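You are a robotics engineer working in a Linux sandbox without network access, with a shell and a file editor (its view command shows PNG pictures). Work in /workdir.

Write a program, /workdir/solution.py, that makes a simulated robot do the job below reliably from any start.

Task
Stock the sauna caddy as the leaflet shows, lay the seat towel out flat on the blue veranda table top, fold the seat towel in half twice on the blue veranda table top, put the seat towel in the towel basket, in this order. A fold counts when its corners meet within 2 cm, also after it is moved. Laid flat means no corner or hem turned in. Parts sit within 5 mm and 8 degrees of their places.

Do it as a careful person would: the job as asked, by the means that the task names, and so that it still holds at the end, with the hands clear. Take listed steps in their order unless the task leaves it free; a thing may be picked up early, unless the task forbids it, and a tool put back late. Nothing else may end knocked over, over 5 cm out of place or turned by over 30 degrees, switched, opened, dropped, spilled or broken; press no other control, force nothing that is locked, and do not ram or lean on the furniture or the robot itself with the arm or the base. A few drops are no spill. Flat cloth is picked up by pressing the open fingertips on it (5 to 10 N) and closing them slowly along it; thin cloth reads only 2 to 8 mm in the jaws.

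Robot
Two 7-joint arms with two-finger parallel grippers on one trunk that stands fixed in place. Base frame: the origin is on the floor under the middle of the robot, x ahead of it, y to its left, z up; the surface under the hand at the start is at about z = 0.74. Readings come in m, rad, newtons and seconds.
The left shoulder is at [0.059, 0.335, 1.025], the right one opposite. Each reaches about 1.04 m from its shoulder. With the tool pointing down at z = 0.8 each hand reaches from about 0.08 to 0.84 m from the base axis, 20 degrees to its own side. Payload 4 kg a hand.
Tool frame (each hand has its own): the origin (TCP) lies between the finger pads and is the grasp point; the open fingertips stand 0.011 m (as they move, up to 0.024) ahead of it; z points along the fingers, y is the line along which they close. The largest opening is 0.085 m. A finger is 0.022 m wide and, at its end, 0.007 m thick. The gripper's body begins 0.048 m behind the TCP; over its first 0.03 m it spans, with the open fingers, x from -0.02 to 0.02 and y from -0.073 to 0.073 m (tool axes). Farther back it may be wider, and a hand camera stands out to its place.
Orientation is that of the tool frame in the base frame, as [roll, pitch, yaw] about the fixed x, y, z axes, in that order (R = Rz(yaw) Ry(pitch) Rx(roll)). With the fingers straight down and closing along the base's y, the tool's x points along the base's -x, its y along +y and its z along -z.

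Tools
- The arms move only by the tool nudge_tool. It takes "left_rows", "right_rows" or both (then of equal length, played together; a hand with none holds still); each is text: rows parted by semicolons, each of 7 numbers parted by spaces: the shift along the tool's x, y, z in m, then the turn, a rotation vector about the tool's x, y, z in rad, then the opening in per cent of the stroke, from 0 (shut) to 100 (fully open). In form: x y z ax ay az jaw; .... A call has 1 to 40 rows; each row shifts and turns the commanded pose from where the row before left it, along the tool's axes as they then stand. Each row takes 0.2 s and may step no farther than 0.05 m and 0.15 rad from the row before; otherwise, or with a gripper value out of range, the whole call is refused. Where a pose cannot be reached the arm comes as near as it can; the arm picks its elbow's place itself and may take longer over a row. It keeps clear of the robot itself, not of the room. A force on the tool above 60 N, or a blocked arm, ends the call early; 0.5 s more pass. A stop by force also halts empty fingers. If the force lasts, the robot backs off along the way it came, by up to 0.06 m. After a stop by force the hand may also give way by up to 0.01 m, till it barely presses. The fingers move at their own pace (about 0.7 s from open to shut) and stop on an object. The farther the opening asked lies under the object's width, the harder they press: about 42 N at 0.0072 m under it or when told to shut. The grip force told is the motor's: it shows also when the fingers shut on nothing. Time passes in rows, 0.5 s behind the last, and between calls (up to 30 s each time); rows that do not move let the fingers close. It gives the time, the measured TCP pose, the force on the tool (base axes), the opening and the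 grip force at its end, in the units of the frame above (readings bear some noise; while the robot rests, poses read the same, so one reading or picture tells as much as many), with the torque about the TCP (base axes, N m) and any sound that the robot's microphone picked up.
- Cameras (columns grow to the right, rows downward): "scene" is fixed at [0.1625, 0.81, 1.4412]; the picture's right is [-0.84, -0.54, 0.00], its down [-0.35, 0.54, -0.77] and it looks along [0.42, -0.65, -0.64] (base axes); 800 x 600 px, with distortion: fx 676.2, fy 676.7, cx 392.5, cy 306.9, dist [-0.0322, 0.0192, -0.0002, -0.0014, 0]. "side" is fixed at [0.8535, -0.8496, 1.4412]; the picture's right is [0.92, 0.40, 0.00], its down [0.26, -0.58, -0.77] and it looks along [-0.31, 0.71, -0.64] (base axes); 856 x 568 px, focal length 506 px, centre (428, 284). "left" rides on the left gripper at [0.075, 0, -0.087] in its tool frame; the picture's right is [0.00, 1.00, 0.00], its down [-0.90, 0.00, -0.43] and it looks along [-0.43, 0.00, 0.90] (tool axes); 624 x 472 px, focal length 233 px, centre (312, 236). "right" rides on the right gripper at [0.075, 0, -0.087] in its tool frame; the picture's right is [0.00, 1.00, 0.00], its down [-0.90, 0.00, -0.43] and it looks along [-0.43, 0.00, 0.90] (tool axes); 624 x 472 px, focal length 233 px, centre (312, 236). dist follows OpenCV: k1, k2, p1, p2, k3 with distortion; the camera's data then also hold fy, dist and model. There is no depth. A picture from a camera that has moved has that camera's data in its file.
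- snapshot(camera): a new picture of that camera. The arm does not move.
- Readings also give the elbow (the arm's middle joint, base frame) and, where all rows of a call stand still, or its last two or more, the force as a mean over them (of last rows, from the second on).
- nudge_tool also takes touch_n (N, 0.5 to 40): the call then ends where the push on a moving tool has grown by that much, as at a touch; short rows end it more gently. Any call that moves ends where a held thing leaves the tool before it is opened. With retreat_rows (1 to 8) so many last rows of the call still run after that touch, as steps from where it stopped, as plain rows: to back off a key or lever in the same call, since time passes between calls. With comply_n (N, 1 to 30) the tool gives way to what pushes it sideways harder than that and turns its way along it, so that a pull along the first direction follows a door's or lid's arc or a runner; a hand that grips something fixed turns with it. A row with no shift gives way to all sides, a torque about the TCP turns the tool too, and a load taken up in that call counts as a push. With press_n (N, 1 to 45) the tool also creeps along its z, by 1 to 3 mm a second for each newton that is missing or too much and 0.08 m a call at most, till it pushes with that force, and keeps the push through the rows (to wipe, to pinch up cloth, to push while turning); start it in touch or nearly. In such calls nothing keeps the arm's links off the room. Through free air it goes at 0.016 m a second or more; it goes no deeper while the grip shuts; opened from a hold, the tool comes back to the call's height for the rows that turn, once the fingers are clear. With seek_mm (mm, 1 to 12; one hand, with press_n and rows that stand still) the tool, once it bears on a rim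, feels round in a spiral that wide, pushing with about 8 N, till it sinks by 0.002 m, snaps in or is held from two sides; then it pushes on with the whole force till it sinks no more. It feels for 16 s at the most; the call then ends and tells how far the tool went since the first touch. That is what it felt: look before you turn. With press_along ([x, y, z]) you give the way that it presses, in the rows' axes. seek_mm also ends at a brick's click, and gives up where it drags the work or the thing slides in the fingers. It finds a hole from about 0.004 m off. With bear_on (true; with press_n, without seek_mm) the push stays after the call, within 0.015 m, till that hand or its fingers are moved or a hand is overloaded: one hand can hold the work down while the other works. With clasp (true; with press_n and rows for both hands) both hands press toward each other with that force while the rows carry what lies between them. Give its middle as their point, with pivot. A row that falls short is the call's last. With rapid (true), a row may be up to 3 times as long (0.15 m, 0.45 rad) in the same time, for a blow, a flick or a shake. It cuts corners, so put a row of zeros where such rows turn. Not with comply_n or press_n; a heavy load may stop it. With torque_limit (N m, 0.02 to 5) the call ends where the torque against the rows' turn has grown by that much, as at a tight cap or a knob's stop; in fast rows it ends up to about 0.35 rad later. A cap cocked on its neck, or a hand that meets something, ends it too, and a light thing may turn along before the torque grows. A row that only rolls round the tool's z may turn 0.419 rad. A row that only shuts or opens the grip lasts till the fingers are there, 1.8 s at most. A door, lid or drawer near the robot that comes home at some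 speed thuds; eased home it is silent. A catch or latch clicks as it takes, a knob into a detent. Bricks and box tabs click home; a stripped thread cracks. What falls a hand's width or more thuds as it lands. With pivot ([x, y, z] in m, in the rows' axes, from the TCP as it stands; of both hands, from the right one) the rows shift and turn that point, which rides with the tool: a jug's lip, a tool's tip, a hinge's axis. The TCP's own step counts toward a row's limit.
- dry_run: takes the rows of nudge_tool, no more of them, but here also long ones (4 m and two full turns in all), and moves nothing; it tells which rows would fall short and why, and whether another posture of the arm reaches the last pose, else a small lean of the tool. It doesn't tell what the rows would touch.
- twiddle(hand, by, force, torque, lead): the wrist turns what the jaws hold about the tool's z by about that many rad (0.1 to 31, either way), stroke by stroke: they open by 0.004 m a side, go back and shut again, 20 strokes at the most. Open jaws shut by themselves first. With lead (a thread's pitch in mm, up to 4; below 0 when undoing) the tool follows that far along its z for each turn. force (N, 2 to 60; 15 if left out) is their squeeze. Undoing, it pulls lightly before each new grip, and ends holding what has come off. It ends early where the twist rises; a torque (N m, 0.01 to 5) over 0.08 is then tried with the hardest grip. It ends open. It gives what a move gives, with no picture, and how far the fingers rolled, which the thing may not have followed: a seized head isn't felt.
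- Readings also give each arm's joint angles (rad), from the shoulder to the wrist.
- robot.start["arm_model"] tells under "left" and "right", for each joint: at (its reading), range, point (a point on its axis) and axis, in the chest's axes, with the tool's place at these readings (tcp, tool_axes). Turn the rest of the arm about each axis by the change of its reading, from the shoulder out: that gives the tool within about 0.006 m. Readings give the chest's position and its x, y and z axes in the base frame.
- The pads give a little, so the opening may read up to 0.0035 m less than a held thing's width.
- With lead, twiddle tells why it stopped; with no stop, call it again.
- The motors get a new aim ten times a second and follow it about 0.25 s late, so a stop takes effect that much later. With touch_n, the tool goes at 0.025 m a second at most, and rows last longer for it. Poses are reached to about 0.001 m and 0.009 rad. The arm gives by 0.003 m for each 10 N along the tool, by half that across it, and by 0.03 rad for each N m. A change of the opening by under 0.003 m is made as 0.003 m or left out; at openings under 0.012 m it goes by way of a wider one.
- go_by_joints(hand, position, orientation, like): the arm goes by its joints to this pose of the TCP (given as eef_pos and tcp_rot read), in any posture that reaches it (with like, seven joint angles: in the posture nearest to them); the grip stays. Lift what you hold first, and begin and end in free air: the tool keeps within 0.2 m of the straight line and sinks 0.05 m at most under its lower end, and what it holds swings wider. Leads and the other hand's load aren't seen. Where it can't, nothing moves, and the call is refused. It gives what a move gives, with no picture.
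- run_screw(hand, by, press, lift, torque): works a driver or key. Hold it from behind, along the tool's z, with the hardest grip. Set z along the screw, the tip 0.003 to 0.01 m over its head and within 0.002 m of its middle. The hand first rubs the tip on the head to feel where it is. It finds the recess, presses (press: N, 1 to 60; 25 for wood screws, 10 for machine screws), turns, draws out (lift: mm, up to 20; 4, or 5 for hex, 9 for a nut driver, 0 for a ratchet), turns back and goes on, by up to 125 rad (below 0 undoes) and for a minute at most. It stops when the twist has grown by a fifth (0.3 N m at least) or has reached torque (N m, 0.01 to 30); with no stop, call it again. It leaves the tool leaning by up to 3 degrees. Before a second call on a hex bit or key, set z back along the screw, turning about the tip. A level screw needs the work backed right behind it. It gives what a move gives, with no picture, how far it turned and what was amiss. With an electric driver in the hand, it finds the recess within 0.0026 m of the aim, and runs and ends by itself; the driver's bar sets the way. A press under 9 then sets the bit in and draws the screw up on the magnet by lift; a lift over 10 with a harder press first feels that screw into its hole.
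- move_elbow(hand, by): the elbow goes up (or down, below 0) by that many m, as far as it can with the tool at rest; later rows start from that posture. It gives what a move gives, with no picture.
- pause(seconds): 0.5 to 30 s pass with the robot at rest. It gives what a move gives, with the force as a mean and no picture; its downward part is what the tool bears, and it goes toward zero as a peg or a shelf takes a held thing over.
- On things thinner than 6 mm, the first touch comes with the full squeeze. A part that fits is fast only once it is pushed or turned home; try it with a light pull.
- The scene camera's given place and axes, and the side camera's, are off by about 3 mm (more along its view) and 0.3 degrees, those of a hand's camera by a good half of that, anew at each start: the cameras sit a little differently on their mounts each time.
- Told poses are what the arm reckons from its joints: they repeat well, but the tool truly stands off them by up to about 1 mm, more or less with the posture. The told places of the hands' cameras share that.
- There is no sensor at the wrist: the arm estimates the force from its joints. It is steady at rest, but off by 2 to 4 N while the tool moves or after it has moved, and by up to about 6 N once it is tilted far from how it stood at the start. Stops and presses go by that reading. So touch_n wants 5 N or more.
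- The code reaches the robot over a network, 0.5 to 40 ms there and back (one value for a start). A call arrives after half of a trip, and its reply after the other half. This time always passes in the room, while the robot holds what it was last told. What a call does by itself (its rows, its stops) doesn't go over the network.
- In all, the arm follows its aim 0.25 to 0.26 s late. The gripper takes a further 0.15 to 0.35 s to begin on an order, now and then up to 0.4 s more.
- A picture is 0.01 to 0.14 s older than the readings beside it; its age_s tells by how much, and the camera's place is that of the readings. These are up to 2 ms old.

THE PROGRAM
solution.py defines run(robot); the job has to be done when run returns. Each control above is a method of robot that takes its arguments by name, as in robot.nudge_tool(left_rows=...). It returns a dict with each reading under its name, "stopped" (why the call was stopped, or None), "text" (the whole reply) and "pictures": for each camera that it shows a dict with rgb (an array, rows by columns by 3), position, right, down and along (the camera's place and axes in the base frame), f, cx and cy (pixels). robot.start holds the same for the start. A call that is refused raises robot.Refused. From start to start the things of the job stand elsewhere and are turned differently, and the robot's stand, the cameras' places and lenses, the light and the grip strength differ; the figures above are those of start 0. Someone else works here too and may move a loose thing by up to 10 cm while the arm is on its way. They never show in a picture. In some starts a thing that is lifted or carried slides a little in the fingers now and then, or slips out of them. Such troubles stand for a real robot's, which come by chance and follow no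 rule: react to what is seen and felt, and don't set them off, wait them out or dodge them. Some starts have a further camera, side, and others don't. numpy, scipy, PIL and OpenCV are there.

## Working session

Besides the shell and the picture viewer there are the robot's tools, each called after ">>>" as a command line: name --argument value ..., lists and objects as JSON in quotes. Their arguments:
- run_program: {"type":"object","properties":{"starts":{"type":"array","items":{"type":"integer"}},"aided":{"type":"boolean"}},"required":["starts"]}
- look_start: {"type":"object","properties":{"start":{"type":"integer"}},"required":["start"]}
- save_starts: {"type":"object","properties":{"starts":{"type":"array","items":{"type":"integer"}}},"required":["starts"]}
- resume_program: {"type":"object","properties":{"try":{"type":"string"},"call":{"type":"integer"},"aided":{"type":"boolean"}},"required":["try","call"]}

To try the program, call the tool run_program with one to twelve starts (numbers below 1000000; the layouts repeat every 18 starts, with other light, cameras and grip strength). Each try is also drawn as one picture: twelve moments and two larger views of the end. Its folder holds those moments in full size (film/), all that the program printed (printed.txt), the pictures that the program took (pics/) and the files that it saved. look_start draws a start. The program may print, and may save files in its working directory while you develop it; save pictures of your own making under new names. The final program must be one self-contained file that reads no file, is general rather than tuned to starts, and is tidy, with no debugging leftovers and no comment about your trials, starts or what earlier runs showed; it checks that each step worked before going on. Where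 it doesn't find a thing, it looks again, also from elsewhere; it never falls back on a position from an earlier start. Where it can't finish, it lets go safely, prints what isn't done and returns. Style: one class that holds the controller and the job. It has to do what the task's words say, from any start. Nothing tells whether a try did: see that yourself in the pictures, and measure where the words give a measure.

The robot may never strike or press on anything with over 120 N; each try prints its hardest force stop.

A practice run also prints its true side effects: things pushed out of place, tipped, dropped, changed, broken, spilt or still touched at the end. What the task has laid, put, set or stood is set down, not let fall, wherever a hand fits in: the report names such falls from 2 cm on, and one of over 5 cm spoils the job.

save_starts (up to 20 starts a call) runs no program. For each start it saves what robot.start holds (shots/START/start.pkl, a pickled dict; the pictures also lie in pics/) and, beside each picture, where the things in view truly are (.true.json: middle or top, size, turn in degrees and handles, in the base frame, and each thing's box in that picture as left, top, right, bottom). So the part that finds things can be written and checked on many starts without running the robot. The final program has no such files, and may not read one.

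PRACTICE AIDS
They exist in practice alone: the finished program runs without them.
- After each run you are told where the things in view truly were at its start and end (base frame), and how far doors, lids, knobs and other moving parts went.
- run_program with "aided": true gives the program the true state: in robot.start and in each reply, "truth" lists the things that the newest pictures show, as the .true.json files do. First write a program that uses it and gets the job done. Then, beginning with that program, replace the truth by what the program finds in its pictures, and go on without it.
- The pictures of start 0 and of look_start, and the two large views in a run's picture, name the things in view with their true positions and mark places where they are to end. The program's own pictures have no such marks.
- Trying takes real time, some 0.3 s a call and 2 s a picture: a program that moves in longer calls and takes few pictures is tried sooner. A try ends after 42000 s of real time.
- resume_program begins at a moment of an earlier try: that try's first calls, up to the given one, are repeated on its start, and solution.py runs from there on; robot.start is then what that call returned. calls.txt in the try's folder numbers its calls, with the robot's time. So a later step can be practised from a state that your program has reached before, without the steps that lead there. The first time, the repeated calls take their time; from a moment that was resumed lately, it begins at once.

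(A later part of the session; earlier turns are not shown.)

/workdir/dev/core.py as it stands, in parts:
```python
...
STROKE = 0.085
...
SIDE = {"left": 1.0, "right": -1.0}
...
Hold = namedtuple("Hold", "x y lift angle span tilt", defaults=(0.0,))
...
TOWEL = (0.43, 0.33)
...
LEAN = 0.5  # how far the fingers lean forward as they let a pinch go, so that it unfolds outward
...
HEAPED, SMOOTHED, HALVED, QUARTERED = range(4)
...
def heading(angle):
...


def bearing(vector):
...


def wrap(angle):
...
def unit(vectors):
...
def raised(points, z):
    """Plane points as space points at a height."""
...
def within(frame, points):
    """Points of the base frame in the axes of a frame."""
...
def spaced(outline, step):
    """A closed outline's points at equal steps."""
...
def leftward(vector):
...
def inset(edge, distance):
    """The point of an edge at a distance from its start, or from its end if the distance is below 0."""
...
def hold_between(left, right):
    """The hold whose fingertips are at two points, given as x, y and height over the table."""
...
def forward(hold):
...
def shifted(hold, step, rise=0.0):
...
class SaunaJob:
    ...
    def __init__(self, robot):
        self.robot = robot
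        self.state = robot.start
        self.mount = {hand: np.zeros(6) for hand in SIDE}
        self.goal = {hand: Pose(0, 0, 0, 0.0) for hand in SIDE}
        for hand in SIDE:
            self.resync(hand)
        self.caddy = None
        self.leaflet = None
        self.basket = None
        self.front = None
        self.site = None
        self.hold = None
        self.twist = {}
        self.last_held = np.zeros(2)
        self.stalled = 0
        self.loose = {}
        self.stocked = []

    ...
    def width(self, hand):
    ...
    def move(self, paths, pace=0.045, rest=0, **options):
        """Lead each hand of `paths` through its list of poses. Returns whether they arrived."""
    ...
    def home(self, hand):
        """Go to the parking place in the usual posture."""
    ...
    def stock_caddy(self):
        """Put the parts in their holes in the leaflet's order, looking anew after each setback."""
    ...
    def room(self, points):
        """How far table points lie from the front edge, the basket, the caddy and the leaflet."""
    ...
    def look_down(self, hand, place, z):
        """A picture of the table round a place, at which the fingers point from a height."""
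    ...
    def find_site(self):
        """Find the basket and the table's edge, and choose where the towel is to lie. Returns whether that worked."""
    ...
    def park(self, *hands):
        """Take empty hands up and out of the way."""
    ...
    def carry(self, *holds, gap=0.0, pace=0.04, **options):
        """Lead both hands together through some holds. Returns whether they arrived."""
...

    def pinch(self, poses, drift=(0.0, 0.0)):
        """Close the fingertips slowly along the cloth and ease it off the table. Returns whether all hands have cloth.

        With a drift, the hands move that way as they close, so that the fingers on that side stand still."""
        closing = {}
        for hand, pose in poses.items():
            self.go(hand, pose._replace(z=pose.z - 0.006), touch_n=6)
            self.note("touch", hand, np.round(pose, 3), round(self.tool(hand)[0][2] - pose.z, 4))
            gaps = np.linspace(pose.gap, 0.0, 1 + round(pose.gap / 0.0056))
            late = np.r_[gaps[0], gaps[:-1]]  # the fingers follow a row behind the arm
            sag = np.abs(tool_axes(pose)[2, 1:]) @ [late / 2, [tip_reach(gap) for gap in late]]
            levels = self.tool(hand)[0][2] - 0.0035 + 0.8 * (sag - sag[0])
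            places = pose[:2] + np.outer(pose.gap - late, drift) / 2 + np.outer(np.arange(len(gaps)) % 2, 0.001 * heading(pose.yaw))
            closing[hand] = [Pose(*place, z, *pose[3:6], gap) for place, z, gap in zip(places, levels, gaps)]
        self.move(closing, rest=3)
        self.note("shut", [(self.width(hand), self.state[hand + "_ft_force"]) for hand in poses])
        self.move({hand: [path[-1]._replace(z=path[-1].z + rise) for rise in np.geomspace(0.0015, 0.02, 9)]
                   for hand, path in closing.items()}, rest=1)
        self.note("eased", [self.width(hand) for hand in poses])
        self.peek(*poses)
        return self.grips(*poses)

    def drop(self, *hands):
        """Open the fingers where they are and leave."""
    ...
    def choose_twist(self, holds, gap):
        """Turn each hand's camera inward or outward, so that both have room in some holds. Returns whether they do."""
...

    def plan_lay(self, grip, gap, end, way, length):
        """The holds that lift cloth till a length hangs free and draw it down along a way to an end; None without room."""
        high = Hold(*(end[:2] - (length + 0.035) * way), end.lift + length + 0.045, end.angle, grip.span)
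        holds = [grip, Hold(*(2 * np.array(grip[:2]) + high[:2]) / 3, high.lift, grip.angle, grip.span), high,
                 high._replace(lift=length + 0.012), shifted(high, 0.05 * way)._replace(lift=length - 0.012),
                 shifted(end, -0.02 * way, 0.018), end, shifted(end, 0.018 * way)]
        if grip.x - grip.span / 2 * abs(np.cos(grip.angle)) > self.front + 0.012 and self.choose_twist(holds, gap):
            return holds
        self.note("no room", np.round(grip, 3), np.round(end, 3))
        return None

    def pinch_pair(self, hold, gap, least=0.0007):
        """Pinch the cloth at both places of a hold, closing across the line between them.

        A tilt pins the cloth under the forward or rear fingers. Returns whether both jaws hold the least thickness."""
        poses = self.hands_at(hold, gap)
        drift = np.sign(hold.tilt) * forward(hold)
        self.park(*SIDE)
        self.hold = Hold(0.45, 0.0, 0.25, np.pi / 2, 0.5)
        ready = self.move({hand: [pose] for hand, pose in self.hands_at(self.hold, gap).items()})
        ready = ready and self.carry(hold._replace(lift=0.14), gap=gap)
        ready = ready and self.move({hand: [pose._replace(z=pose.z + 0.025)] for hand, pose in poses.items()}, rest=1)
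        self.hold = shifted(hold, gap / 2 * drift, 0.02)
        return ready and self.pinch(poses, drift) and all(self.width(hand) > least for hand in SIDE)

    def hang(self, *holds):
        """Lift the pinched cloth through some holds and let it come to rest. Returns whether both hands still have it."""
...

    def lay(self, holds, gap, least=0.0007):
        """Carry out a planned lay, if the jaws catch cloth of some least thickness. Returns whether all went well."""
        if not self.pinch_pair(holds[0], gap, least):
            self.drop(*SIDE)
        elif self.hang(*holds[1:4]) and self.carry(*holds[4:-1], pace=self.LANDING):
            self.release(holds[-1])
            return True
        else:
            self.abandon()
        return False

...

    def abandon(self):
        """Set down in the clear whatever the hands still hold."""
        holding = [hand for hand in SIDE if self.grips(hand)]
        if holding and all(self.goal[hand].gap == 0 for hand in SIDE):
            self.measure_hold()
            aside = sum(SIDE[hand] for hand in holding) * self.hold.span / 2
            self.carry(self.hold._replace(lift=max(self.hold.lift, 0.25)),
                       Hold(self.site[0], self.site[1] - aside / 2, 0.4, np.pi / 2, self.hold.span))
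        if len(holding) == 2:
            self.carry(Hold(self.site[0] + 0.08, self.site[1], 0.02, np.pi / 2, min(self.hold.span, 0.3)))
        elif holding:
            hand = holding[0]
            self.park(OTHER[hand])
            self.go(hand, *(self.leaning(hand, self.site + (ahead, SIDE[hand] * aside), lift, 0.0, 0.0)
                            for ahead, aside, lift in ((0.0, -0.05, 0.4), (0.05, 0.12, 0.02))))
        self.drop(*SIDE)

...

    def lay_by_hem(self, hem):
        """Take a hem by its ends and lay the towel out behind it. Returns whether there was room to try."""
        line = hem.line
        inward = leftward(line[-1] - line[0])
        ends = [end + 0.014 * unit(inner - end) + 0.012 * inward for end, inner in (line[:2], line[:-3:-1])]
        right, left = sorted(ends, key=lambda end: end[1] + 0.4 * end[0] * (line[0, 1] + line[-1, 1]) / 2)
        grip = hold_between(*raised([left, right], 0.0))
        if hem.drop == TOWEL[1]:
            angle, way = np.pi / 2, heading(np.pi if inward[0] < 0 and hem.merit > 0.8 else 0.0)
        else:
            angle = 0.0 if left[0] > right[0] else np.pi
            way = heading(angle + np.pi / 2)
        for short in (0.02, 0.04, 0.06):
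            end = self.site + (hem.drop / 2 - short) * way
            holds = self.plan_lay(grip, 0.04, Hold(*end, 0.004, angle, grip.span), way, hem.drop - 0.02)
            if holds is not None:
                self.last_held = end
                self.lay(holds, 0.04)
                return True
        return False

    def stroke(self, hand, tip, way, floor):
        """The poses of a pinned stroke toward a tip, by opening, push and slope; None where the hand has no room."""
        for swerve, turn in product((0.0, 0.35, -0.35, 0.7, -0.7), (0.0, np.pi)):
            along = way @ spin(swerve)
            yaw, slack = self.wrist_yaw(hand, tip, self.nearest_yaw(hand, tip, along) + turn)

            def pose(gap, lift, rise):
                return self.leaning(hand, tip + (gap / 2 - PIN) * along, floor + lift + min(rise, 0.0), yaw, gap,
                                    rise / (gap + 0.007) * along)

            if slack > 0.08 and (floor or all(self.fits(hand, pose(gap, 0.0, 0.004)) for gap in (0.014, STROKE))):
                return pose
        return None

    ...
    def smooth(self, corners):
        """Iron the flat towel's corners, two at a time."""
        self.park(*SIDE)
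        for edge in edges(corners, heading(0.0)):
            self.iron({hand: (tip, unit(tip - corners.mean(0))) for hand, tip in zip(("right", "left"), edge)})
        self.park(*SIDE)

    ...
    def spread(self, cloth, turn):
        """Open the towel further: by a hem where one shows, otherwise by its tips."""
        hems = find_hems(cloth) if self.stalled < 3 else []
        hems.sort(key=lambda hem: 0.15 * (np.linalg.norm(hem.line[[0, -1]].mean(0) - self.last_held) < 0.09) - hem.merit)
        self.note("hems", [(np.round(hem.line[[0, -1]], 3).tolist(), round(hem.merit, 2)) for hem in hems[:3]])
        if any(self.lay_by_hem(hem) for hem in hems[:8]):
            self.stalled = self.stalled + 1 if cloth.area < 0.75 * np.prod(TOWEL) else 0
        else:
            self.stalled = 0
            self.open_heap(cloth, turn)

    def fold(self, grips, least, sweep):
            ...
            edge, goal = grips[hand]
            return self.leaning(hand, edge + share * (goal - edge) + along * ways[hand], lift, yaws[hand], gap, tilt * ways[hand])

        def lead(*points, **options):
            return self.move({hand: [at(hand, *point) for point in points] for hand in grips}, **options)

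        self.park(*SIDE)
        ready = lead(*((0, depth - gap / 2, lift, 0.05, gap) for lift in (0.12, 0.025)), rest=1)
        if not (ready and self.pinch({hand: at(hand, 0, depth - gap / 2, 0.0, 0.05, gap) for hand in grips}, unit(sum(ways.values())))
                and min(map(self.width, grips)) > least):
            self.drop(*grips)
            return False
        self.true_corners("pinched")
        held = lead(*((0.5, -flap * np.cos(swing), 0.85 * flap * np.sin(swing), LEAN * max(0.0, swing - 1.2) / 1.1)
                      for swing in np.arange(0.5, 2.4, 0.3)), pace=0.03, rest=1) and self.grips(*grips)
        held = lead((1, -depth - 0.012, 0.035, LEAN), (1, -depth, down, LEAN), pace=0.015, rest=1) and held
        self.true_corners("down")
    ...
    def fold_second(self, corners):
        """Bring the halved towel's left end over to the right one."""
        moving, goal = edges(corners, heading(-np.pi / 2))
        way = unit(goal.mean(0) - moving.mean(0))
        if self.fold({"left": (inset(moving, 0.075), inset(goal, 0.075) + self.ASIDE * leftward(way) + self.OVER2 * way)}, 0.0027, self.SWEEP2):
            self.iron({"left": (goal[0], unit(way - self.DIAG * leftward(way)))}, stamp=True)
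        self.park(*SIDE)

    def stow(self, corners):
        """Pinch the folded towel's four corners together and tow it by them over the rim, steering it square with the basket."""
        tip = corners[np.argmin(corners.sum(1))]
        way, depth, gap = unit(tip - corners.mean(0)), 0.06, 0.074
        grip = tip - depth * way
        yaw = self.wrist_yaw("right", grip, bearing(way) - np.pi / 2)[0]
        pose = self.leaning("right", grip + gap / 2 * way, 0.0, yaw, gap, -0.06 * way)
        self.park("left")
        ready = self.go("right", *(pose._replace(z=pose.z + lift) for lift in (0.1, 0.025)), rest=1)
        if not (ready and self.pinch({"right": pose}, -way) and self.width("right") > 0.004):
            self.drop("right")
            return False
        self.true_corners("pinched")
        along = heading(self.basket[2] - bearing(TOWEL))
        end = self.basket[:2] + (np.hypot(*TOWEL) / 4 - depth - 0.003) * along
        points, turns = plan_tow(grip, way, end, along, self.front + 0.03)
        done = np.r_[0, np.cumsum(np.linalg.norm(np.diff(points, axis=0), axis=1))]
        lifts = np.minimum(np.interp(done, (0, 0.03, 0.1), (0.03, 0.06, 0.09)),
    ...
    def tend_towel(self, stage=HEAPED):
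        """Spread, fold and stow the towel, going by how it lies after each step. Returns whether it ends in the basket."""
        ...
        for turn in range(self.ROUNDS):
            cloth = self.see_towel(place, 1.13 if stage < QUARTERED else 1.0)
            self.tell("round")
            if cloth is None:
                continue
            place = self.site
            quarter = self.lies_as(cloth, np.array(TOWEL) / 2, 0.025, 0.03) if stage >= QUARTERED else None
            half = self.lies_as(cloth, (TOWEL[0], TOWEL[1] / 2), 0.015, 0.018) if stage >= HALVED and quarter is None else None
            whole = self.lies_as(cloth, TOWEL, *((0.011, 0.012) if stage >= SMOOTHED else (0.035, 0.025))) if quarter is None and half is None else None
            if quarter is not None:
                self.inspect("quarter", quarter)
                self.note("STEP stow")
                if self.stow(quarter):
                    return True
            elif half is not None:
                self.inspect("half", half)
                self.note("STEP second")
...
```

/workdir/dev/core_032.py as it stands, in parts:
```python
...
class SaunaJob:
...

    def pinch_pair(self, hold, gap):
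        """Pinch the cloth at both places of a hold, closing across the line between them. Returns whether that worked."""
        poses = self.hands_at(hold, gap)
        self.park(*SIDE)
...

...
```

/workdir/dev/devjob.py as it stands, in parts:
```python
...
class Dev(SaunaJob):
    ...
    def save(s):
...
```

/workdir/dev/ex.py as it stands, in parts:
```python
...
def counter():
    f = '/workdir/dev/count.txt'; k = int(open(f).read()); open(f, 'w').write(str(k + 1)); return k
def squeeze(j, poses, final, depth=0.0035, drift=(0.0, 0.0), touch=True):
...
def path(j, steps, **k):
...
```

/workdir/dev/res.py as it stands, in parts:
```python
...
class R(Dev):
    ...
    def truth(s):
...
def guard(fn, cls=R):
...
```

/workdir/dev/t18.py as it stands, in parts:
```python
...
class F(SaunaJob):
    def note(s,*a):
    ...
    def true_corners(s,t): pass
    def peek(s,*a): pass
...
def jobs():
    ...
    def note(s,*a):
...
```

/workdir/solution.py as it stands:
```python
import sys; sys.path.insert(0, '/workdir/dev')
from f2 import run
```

```bash
cd /workdir/dev; cp core.py core_083.py; python - <<'E'
import re
s=open('core.py').read()
def rep(a,b):
    global s
    assert s.count(a)==1,(s.count(a),a)
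    s=s.replace(a,b)
a=s.index('    def plan_lay(self'); b=s.index('    def pinch_pair(self')
s=s[:a]+'''    def plan_lay(self, grip, gap, end, way, length, sweep):
        """The holds that lift cloth till a length hangs free, draw it down along a way to an end and sweep on from there.

        Returns None where the hands have no room."""
        high = Hold(*(end[:2] - (length + 0.035) * way), length + 0.05, end.angle, grip.span)
        holds = [grip, Hold(*(2 * np.array(grip[:2]) + high[:2]) / 3, high.lift, grip.angle, grip.span), high,
                 high._replace(lift=length + 0.012), shifted(high, 0.05 * way)._replace(lift=length - 0.012),
                 shifted(end, -0.02 * way, 0.022), end] + [shifted(end, ahead * way)._replace(lift=lift) for ahead, lift in sweep]
        if grip.x - grip.span / 2 * abs(np.cos(grip.angle)) > self.front + 0.012 and self.choose_twist(holds, gap):
            return holds
        self.note("no room", np.round(grip, 3), np.round(end, 3))
        return None

'''+s[b:]
a=s.index('    def lay(self'); b=s.index('    def abandon(self')
s=s[:a]+'''    def lay(self, holds, gap):
        """Carry out a planned lay, if the jaws catch the cloth."""
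        if not self.pinch_pair(holds[0], gap):
            self.drop(*SIDE)
        elif self.hang(*holds[1:4]) and self.carry(*holds[4:7]):
            self.release(*holds[7:])
        else:
            self.abandon()

    def release(self, hold, *sweep):
        """Open the fingers on the way to a hold, sweep on through more holds, and leave."""
        self.peek(*SIDE)
        self.carry(hold, gap=0.03, rest=3)
        if sweep:
            self.carry(*sweep, gap=0.03, pace=0.012)
        self.carry(self.hold._replace(lift=0.15, tilt=0.0), gap=0.03)
        self.park(*SIDE)

'''+s[b:]
a=s.index('    def lay_by_hem(self'); b=s.index('    def stroke(self')
s=s[:a]+'''    def lay_by_hem(self, hem, gently):
        """Take a hem with both hands and lay the towel out behind it. Returns whether there was room to try.

        Gently means away from the corners, since these keep the creases that a pinch gives them."""
        line = hem.line
        inward = leftward(line[-1] - line[0])
        margin, depth, gap = (self.MARGIN, self.DEPTH, self.DEPTH + 0.012) if gently else (0.014, 0.032, 0.04)
        ends = [spaced(way, margin)[1] + (depth - gap / 2) * inward for way in (line, line[::-1])]
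        right, left = sorted(ends, key=lambda end: end[1] + 0.4 * end[0] * (line[0, 1] + line[-1, 1]) / 2)
        grip = hold_between(*raised([left, right], 0.0))
        grip = grip._replace(tilt=0.05 * gently * np.sign(inward @ forward(grip)))
        if hem.drop == TOWEL[1]:
            flip = not (self.flipped and self.ALTERNATE) if gently else inward[0] > 0 or hem.merit > 0.8
            angle, way = np.pi / 2, heading(0.0 if flip == (inward[0] > 0) else np.pi)
        else:
            angle = 0.0 if left[0] > right[0] else np.pi
            way = heading(angle + np.pi / 2)
        ahead = np.sign(way @ heading(angle - np.pi / 2))
        flip = ahead * (inward @ forward(grip)) > 0
        lift, sweep = (0.004, ((0.018, 0.004),)) if not gently else (0.01, self.SWEEP1 if flip else self.SWEEP0)
        for short in depth + np.array([0.0, 0.02, 0.04]):
            end = Hold(*(self.site + (hem.drop / 2 - short) * way), lift, angle, grip.span, LEAN * ahead * gently)
            holds = self.plan_lay(grip, gap, end, way, hem.drop - depth + 0.01, sweep)
            if holds is not None:
                self.note("LAY", "gently" if gently else "corners", "flip" if flip else "keep", way.round(), hem.drop)
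                self.last_held, self.flipped = np.array(end[:2]), flip
                self.lay(holds, gap)
                return True
        return False

'''+s[b:]
rep('''        if any(self.lay_by_hem(hem) for hem in hems[:8]):''','''        if any(self.lay_by_hem(hem, cloth.area > 0.75 * np.prod(TOWEL)) for hem in hems[:8]):''')
rep('''        self.stalled = 0
        self.loose''','''        self.flipped = False
        self.stalled = 0
        self.loose''')
rep('''    def pinch_pair(self, hold, gap, least=0.0007):''','''    def pinch_pair(self, hold, gap):''')
rep('''Returns whether both jaws hold the least thickness."""''','''Returns whether both jaws have cloth."""''')
rep('''self.pinch(poses, drift) and all(self.width(hand) > least for hand in SIDE)''','''self.pinch(poses, drift)''')
rep('''    def pinch(self, poses, drift=(0.0, 0.0)):''','''    def pinch(self, poses, drift=(0.0, 0.0), most=STROKE):''')
rep('''        self.move({hand: [path[-1]._replace(z=path[-1].z + rise) for''','''        if max(map(self.width, poses)) > most:
            self.peek(*poses)
            return False
        self.move({hand: [path[-1]._replace(z=path[-1].z + rise) for''')
rep('''for hand in grips}, unit(sum(ways.values())))''','''for hand in grips}, unit(sum(ways.values())), 0.009)''')
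rep('''self.pinch({"right": pose}, -way) and''','''self.pinch({"right": pose}, -way, 0.009) and''')
rep('''(inset(moving, 0.075), inset(goal, 0.075) +''','''(inset(moving, self.INSET2), inset(goal, self.INSET2) +''')
rep('''((0.011, 0.012) if stage >= SMOOTHED''','''((0.008, 0.012) if stage >= SMOOTHED''')
rep('''zip(("right", "left"), edge)})''','''zip(("right", "left"), edge)}, stamp=self.STAMP)
            self.peek(*SIDE)''')
open('core.py','w').write(s)
E
cat > whole.py <<'E'
"""whole job with logs"""
from ex import *
import os
class W(R):
    LIMIT = 3600
    ROUNDS = 14; DEPTH = 0.046; SWEEP0 = ((0.006, 0.01),); SWEEP1 = ((0.012, 0.01), (0.046, 0.016)); SWEEP2 = ((0.004, 0.014), (0.004, 0.05)); SKEW = 0.003; OVER1 = 0.0; ASIDE = 0.011; OVER2 = -0.004; DIAG = 0.77
    MARGIN = 0.06; ALTERNATE = False; STAMP = False; INSET2 = 0.07
    def inspect(s, tag, corners):
        c = s.true_corners(tag)
        if tag != 'flat':
            d = cdist(c, c) + np.eye(4)
            s.note('==', tag, spread(c) if tag == 'quarter' else np.sort(np.round(1000 * d.min(1)))[::2])
        s.note('AT', tag, s.robot.n)
    def pinch(s, *a, **k):
        ok = super().pinch(*a, **k); s.save(); return ok
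    def finish(s):
        s.look_down('right', s.basket[:2], 0.95); s.park('right'); c = s.true_corners('stowed'); t = s.truth()
        way = unit(c.mean(0)[:2] - t['centre'][:2])
        s.note('== stowed', spread(c), 'dir', round(np.degrees(wrap(bearing(way) - s.basket[2] + bearing(TOWEL)))), 'centre', np.round(1000 * within(s.basket, t['centre'][:2])))
def main(j):
    k = int(re.findall(r'\d+', os.getcwd())[-1]) if 'start' in os.getcwd() else 0
    j.note('cwd', os.getcwd())
    k = counter()
    j.__dict__.update(v := dict(ALTERNATE=k % 2 == 1, INSET2=(0.07, 0.055)[k // 2 % 2])); j.note('VAR', v)
    j.home('right')
    ok = j.stock_caddy(); j.note('STOCKED', ok)
    j.park('left')
    if ok and j.find_site():
        done = j.tend_towel()
        if done: j.finish()
        print('done', done)
run = guard(main, W)
E
cat /tmp/fk.py; cat t18.py; cat fake.py | head -60
```

```text
import sys,os,importlib; sys.path.insert(0,'/workdir/dev'); os.chdir('/tmp')
from fake import *
import res
res.R.true_corners=lambda s,*a: np.array([[324,-54,741],[326,-56,756],[653,-54,760],[660,-50,747]])/1000
res.R.save=lambda s:None
res.R.see_towel=lambda s,p,z=1: np.array(p)
res.R.lies_as=lambda s,p,size,*a: np.roll(p+SQUARE*np.array(size)[::-1],-1,0)
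k=open('/workdir/dev/count.txt').read()
m=importlib.import_module(sys.argv[1]); m.run(Fake())
open('/workdir/dev/count.txt','w').write(k)
print(''.join(open('log.txt').readlines()[5:])[-1800:]); os._exit(0)
"""fake run of folds and stow on the recorded layouts"""
from rd import *
import re, traceback
from fake import Fake
class F(SaunaJob):
    def note(s,*a):
        if a[0] in('no room',): print('  ',*a)
    def tell(s,t): pass
    def true_corners(s,t): pass
    def peek(s,*a): pass
    def scene(s): pass
    def move(s,paths,**kw):
        old=dict(s.goal); ok=super().move(paths,**kw); who=sys._getframe(2).f_code.co_name+'<'+sys._getframe(3).f_code.co_name
        full={h:[old[h]]+list(paths.get(h,[old[h]]*len(next(iter(paths.values()))))) for h in SIDE}
        fine={h:[Pose(*(np.array(a)+t*(np.array(b)-a))) for a,b in zip(full[h],full[h][1:]) for t in ((1,) if len(full[h])>10 else (0.25,0.5,0.75,1))] for h in SIDE}
        for h in paths:
            p=min(fine[h],key=lambda p:s.spare_reach(h,p))
            if s.spare_reach(h,p)<0.003: print('   reach',h,np.round(p,2),who)
            p=min(fine[h],key=lambda p:np.linalg.norm(wrist(p)-SHOULDER[h]))
            if np.linalg.norm(wrist(p)-SHOULDER[h])<0.255: print('   near',h,np.round(p,2),round(np.linalg.norm(wrist(p)-SHOULDER[h]),3),who)
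            c=[s.clearance(p,box_points(hand_boxes(p.gap),0.03),s.obstacles(None)) if p.z<1.02 else 1 for p in fine[h]]
            if min(c)<0.002: print('   clear',h,round(min(c),3),np.round(fine[h][np.argmin(c)],2),who)
            s.lean[h]=max(s.lean[h],*[np.hypot(p.pitch,p.roll) for p in fine[h] if p.z<0.8],0)
        a=list(map(s.apart,fine['left'],fine['right'])); k=np.argmin(a)
        if a[k]<0.015: print('   apart',round(a[k],3),who,np.round(fine['left'][k][:6],2),np.round(fine['right'][k][:6],2))
        return ok
    def drop(s,*h): print('   DROP')
def jobs():
    for k,L in sorted(pickle.load(open('/workdir/dev/layouts.pkl','rb')).items()):
        j=F(Fake()); j.__dict__.update(L); j.stocked=list(PARTS); j.lean={h:0 for h in SIDE}; j.home('left'); j.home('right'); yield k,j
if __name__=='__main__':
    import whole
    for k,v in vars(whole.W).items():
        if k.isupper(): setattr(F,k,v)
    def note(s,*a):
        if a[0]=='tow': print('  ',*a[:3])
        if a[0]=='iron' and len(a[1])<s.want: print('  ',*a)
    F.note=note
    for k,j in jobs():
        out=[]; print(k,j.site)
        for j.want,step in ((2,lambda: j.smooth(j.site+SQUARE*TOWEL[::-1])),(2,lambda: j.fold_first(j.site+SQUARE*TOWEL[::-1])),
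                     (1,lambda: j.fold_second(j.site+(-0.0825,0)+SQUARE*(0.165,0.43))),
                     (1,lambda: j.stow(j.site+(-0.0825,-0.1075)+SQUARE*(0.165,0.215)))):
            j.lean={h:0 for h in SIDE}; step()
"""A stand-in robot that follows the rows exactly and shows a recorded picture: finds plain bugs before a real try."""
from rd import *
import types
class Fake:
    class Refused(Exception): pass
    def __init__(s):
        s.start = pickle.load(open('/workdir/shots/0/start.pkl', 'rb')); s.st = {k: v for k, v in s.start.items() if k not in ('pictures',)}
        s.st.update(stopped=None, text='')
    def nudge_tool(s, **kw):
        n = set()
        for h in SIDE:
            if h + '_rows' in kw:
                p = np.array(s.st[h + '_eef_pos'], float); R = Rotation.from_euler('xyz', s.st[h + '_tcp_rot'])
                rows = np.array([r.split() for r in kw[h + '_rows'].split(';')], float); n.add(len(rows)); assert len(rows) <= 40
                for r in rows:
                    assert np.linalg.norm(r[:3]) <= 0.05 and np.linalg.norm(r[3:6]) <= 0.15, r
                    p = p + R.apply(r[:3]); R = R * Rotation.from_rotvec(r[3:6])
                s.st.update({h + '_eef_pos': list(p), h + '_tcp_rot': list(R.as_euler('xyz')), h + '_gripper_width': max(0.005, r[6] * 0.00085)})
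        assert len(n) == 1
        return dict(s.st)
    def go_by_joints(s, hand, position, orientation, like):
        s.st.update({hand + '_eef_pos': position, hand + '_tcp_rot': orientation}); return dict(s.st)
    def pause(s, **kw): return dict(s.st)
    def snapshot(s, camera):
        return dict(s.st, pictures={camera: s.start['pictures'][camera]})
```

```bash
cd /workdir/dev; python - <<'E'
s=open('ex.py').read()
s=s.replace('''    f = '/workdir/dev/count.txt'; k = int(open(f).read()); open(f, 'w').write(str(k + 1)); return k''','''    import fcntl
    with open('/workdir/dev/count.txt', 'r+') as f:
        fcntl.flock(f, fcntl.LOCK_EX); k = int(f.read()); f.seek(0); f.truncate(); f.write(str(k + 1)); f.flush()
    return k''')
open('ex.py','w').write(s)
s=open('whole.py').read()
s=s.replace('''    k = int(re.findall(r'\\d+', os.getcwd())[-1]) if 'start' in os.getcwd() else 0
    j.note('cwd', os.getcwd())
''','')
open('whole.py','w').write(s)
E
cat > t19.py <<'E'
from t18 import *
import whole
for k,v in vars(whole.W).items():
    if k.isupper(): setattr(F,k,v)
def note(s,*a):
    if a[0] in ('no room','LAY'): print('  ',*a)
F.note=note; F.ALTERNATE=True
for k,j in jobs():
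    if k not in (0,3,5,12,13): continue
    print(k,j.site)
    c=j.site+SQUARE*TOWEL[::-1]
    for line,drop,fl in ((c[[3,0]],TOWEL[1],False),(c[[3,0]],TOWEL[1],True),(c[[1,2]],TOWEL[1],False),(c[[0,1]],TOWEL[0],False)):
        j.flipped=fl; j.lay_by_hem(Hem(line,drop,0.9),True)
E
time python t19.py 2>&1 | cut -c1-170
```

```text
0 [ 0.57  -0.005]
   LAY gently flip [1. 0.] 0.33
   LAY gently keep [-1.  0.] 0.33
   LAY gently flip [-1.  0.] 0.33
   LAY gently keep [-0. -1.] 0.43
3 [0.54 0.13]
   LAY gently flip [1. 0.] 0.33
   LAY gently keep [-1.  0.] 0.33
   LAY gently flip [-1.  0.] 0.33
   LAY gently keep [-0. -1.] 0.43
5 [0.485 0.03 ]
   LAY gently flip [1. 0.] 0.33
   LAY gently keep [-1.  0.] 0.33
   LAY gently flip [-1.  0.] 0.33
   no room [ 0.485 -0.168  0.     3.142  0.21   0.05 ] [ 0.485 -0.139  0.01   3.142  0.21  -0.5  ]
   no room [ 0.485 -0.168  0.     3.142  0.21   0.05 ] [ 0.485 -0.119  0.01   3.142  0.21  -0.5  ]
   no room [ 0.485 -0.168  0.     3.142  0.21   0.05 ] [ 0.485 -0.099  0.01   3.142  0.21  -0.5  ]
12 [0.485 0.015]
   LAY gently flip [1. 0.] 0.33
   LAY gently keep [-1.  0.] 0.33
   no room [ 0.633  0.015  0.     1.571  0.31  -0.05 ] [ 0.366  0.015  0.01   1.571  0.31  -0.5  ]
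   no room [ 0.633  0.015  0.     1.571  0.31  -0.05 ] [ 0.386  0.015  0.01   1.571  0.31  -0.5  ]
   no room [ 0.633  0.015  0.     1.571  0.31  -0.05 ] [ 0.406  0.015  0.01   1.571  0.31  -0.5  ]
   no room [ 0.485 -0.183  0.     3.142  0.21   0.05 ] [ 0.485 -0.154  0.01   3.142  0.21  -0.5  ]
   no room [ 0.485 -0.183  0.     3.142  0.21   0.05 ] [ 0.485 -0.134  0.01   3.142  0.21  -0.5  ]
   no room [ 0.485 -0.183  0.     3.142  0.21   0.05 ] [ 0.485 -0.114  0.01   3.142  0.21  -0.5  ]
13 [ 0.48  -0.025]
   LAY gently flip [1. 0.] 0.33
   LAY gently keep [-1.  0.] 0.33
   LAY gently flip [-1.  0.] 0.33
   no room [ 0.48  -0.223  0.     3.142  0.21   0.05 ] [ 0.48  -0.194  0.01   3.142  0.21  -0.5  ]
   no room [ 0.48  -0.223  0.     3.142  0.21   0.05 ] [ 0.48  -0.174  0.01   3.142  0.21  -0.5  ]
   no room [ 0.48  -0.223  0.     3.142  0.21   0.05 ] [ 0.48  -0.154  0.01   3.142  0.21  -0.5  ]
real	1m1.191s
user	0m47.160s
sys	0m7.247s
```

```bash
cd /workdir; echo 0 > dev/count.txt; sed -i 's/from .* import run/from whole import run/' solution.py; cat solution.py
```

```text
import sys; sys.path.insert(0, '/workdir/dev')
from whole import run
```

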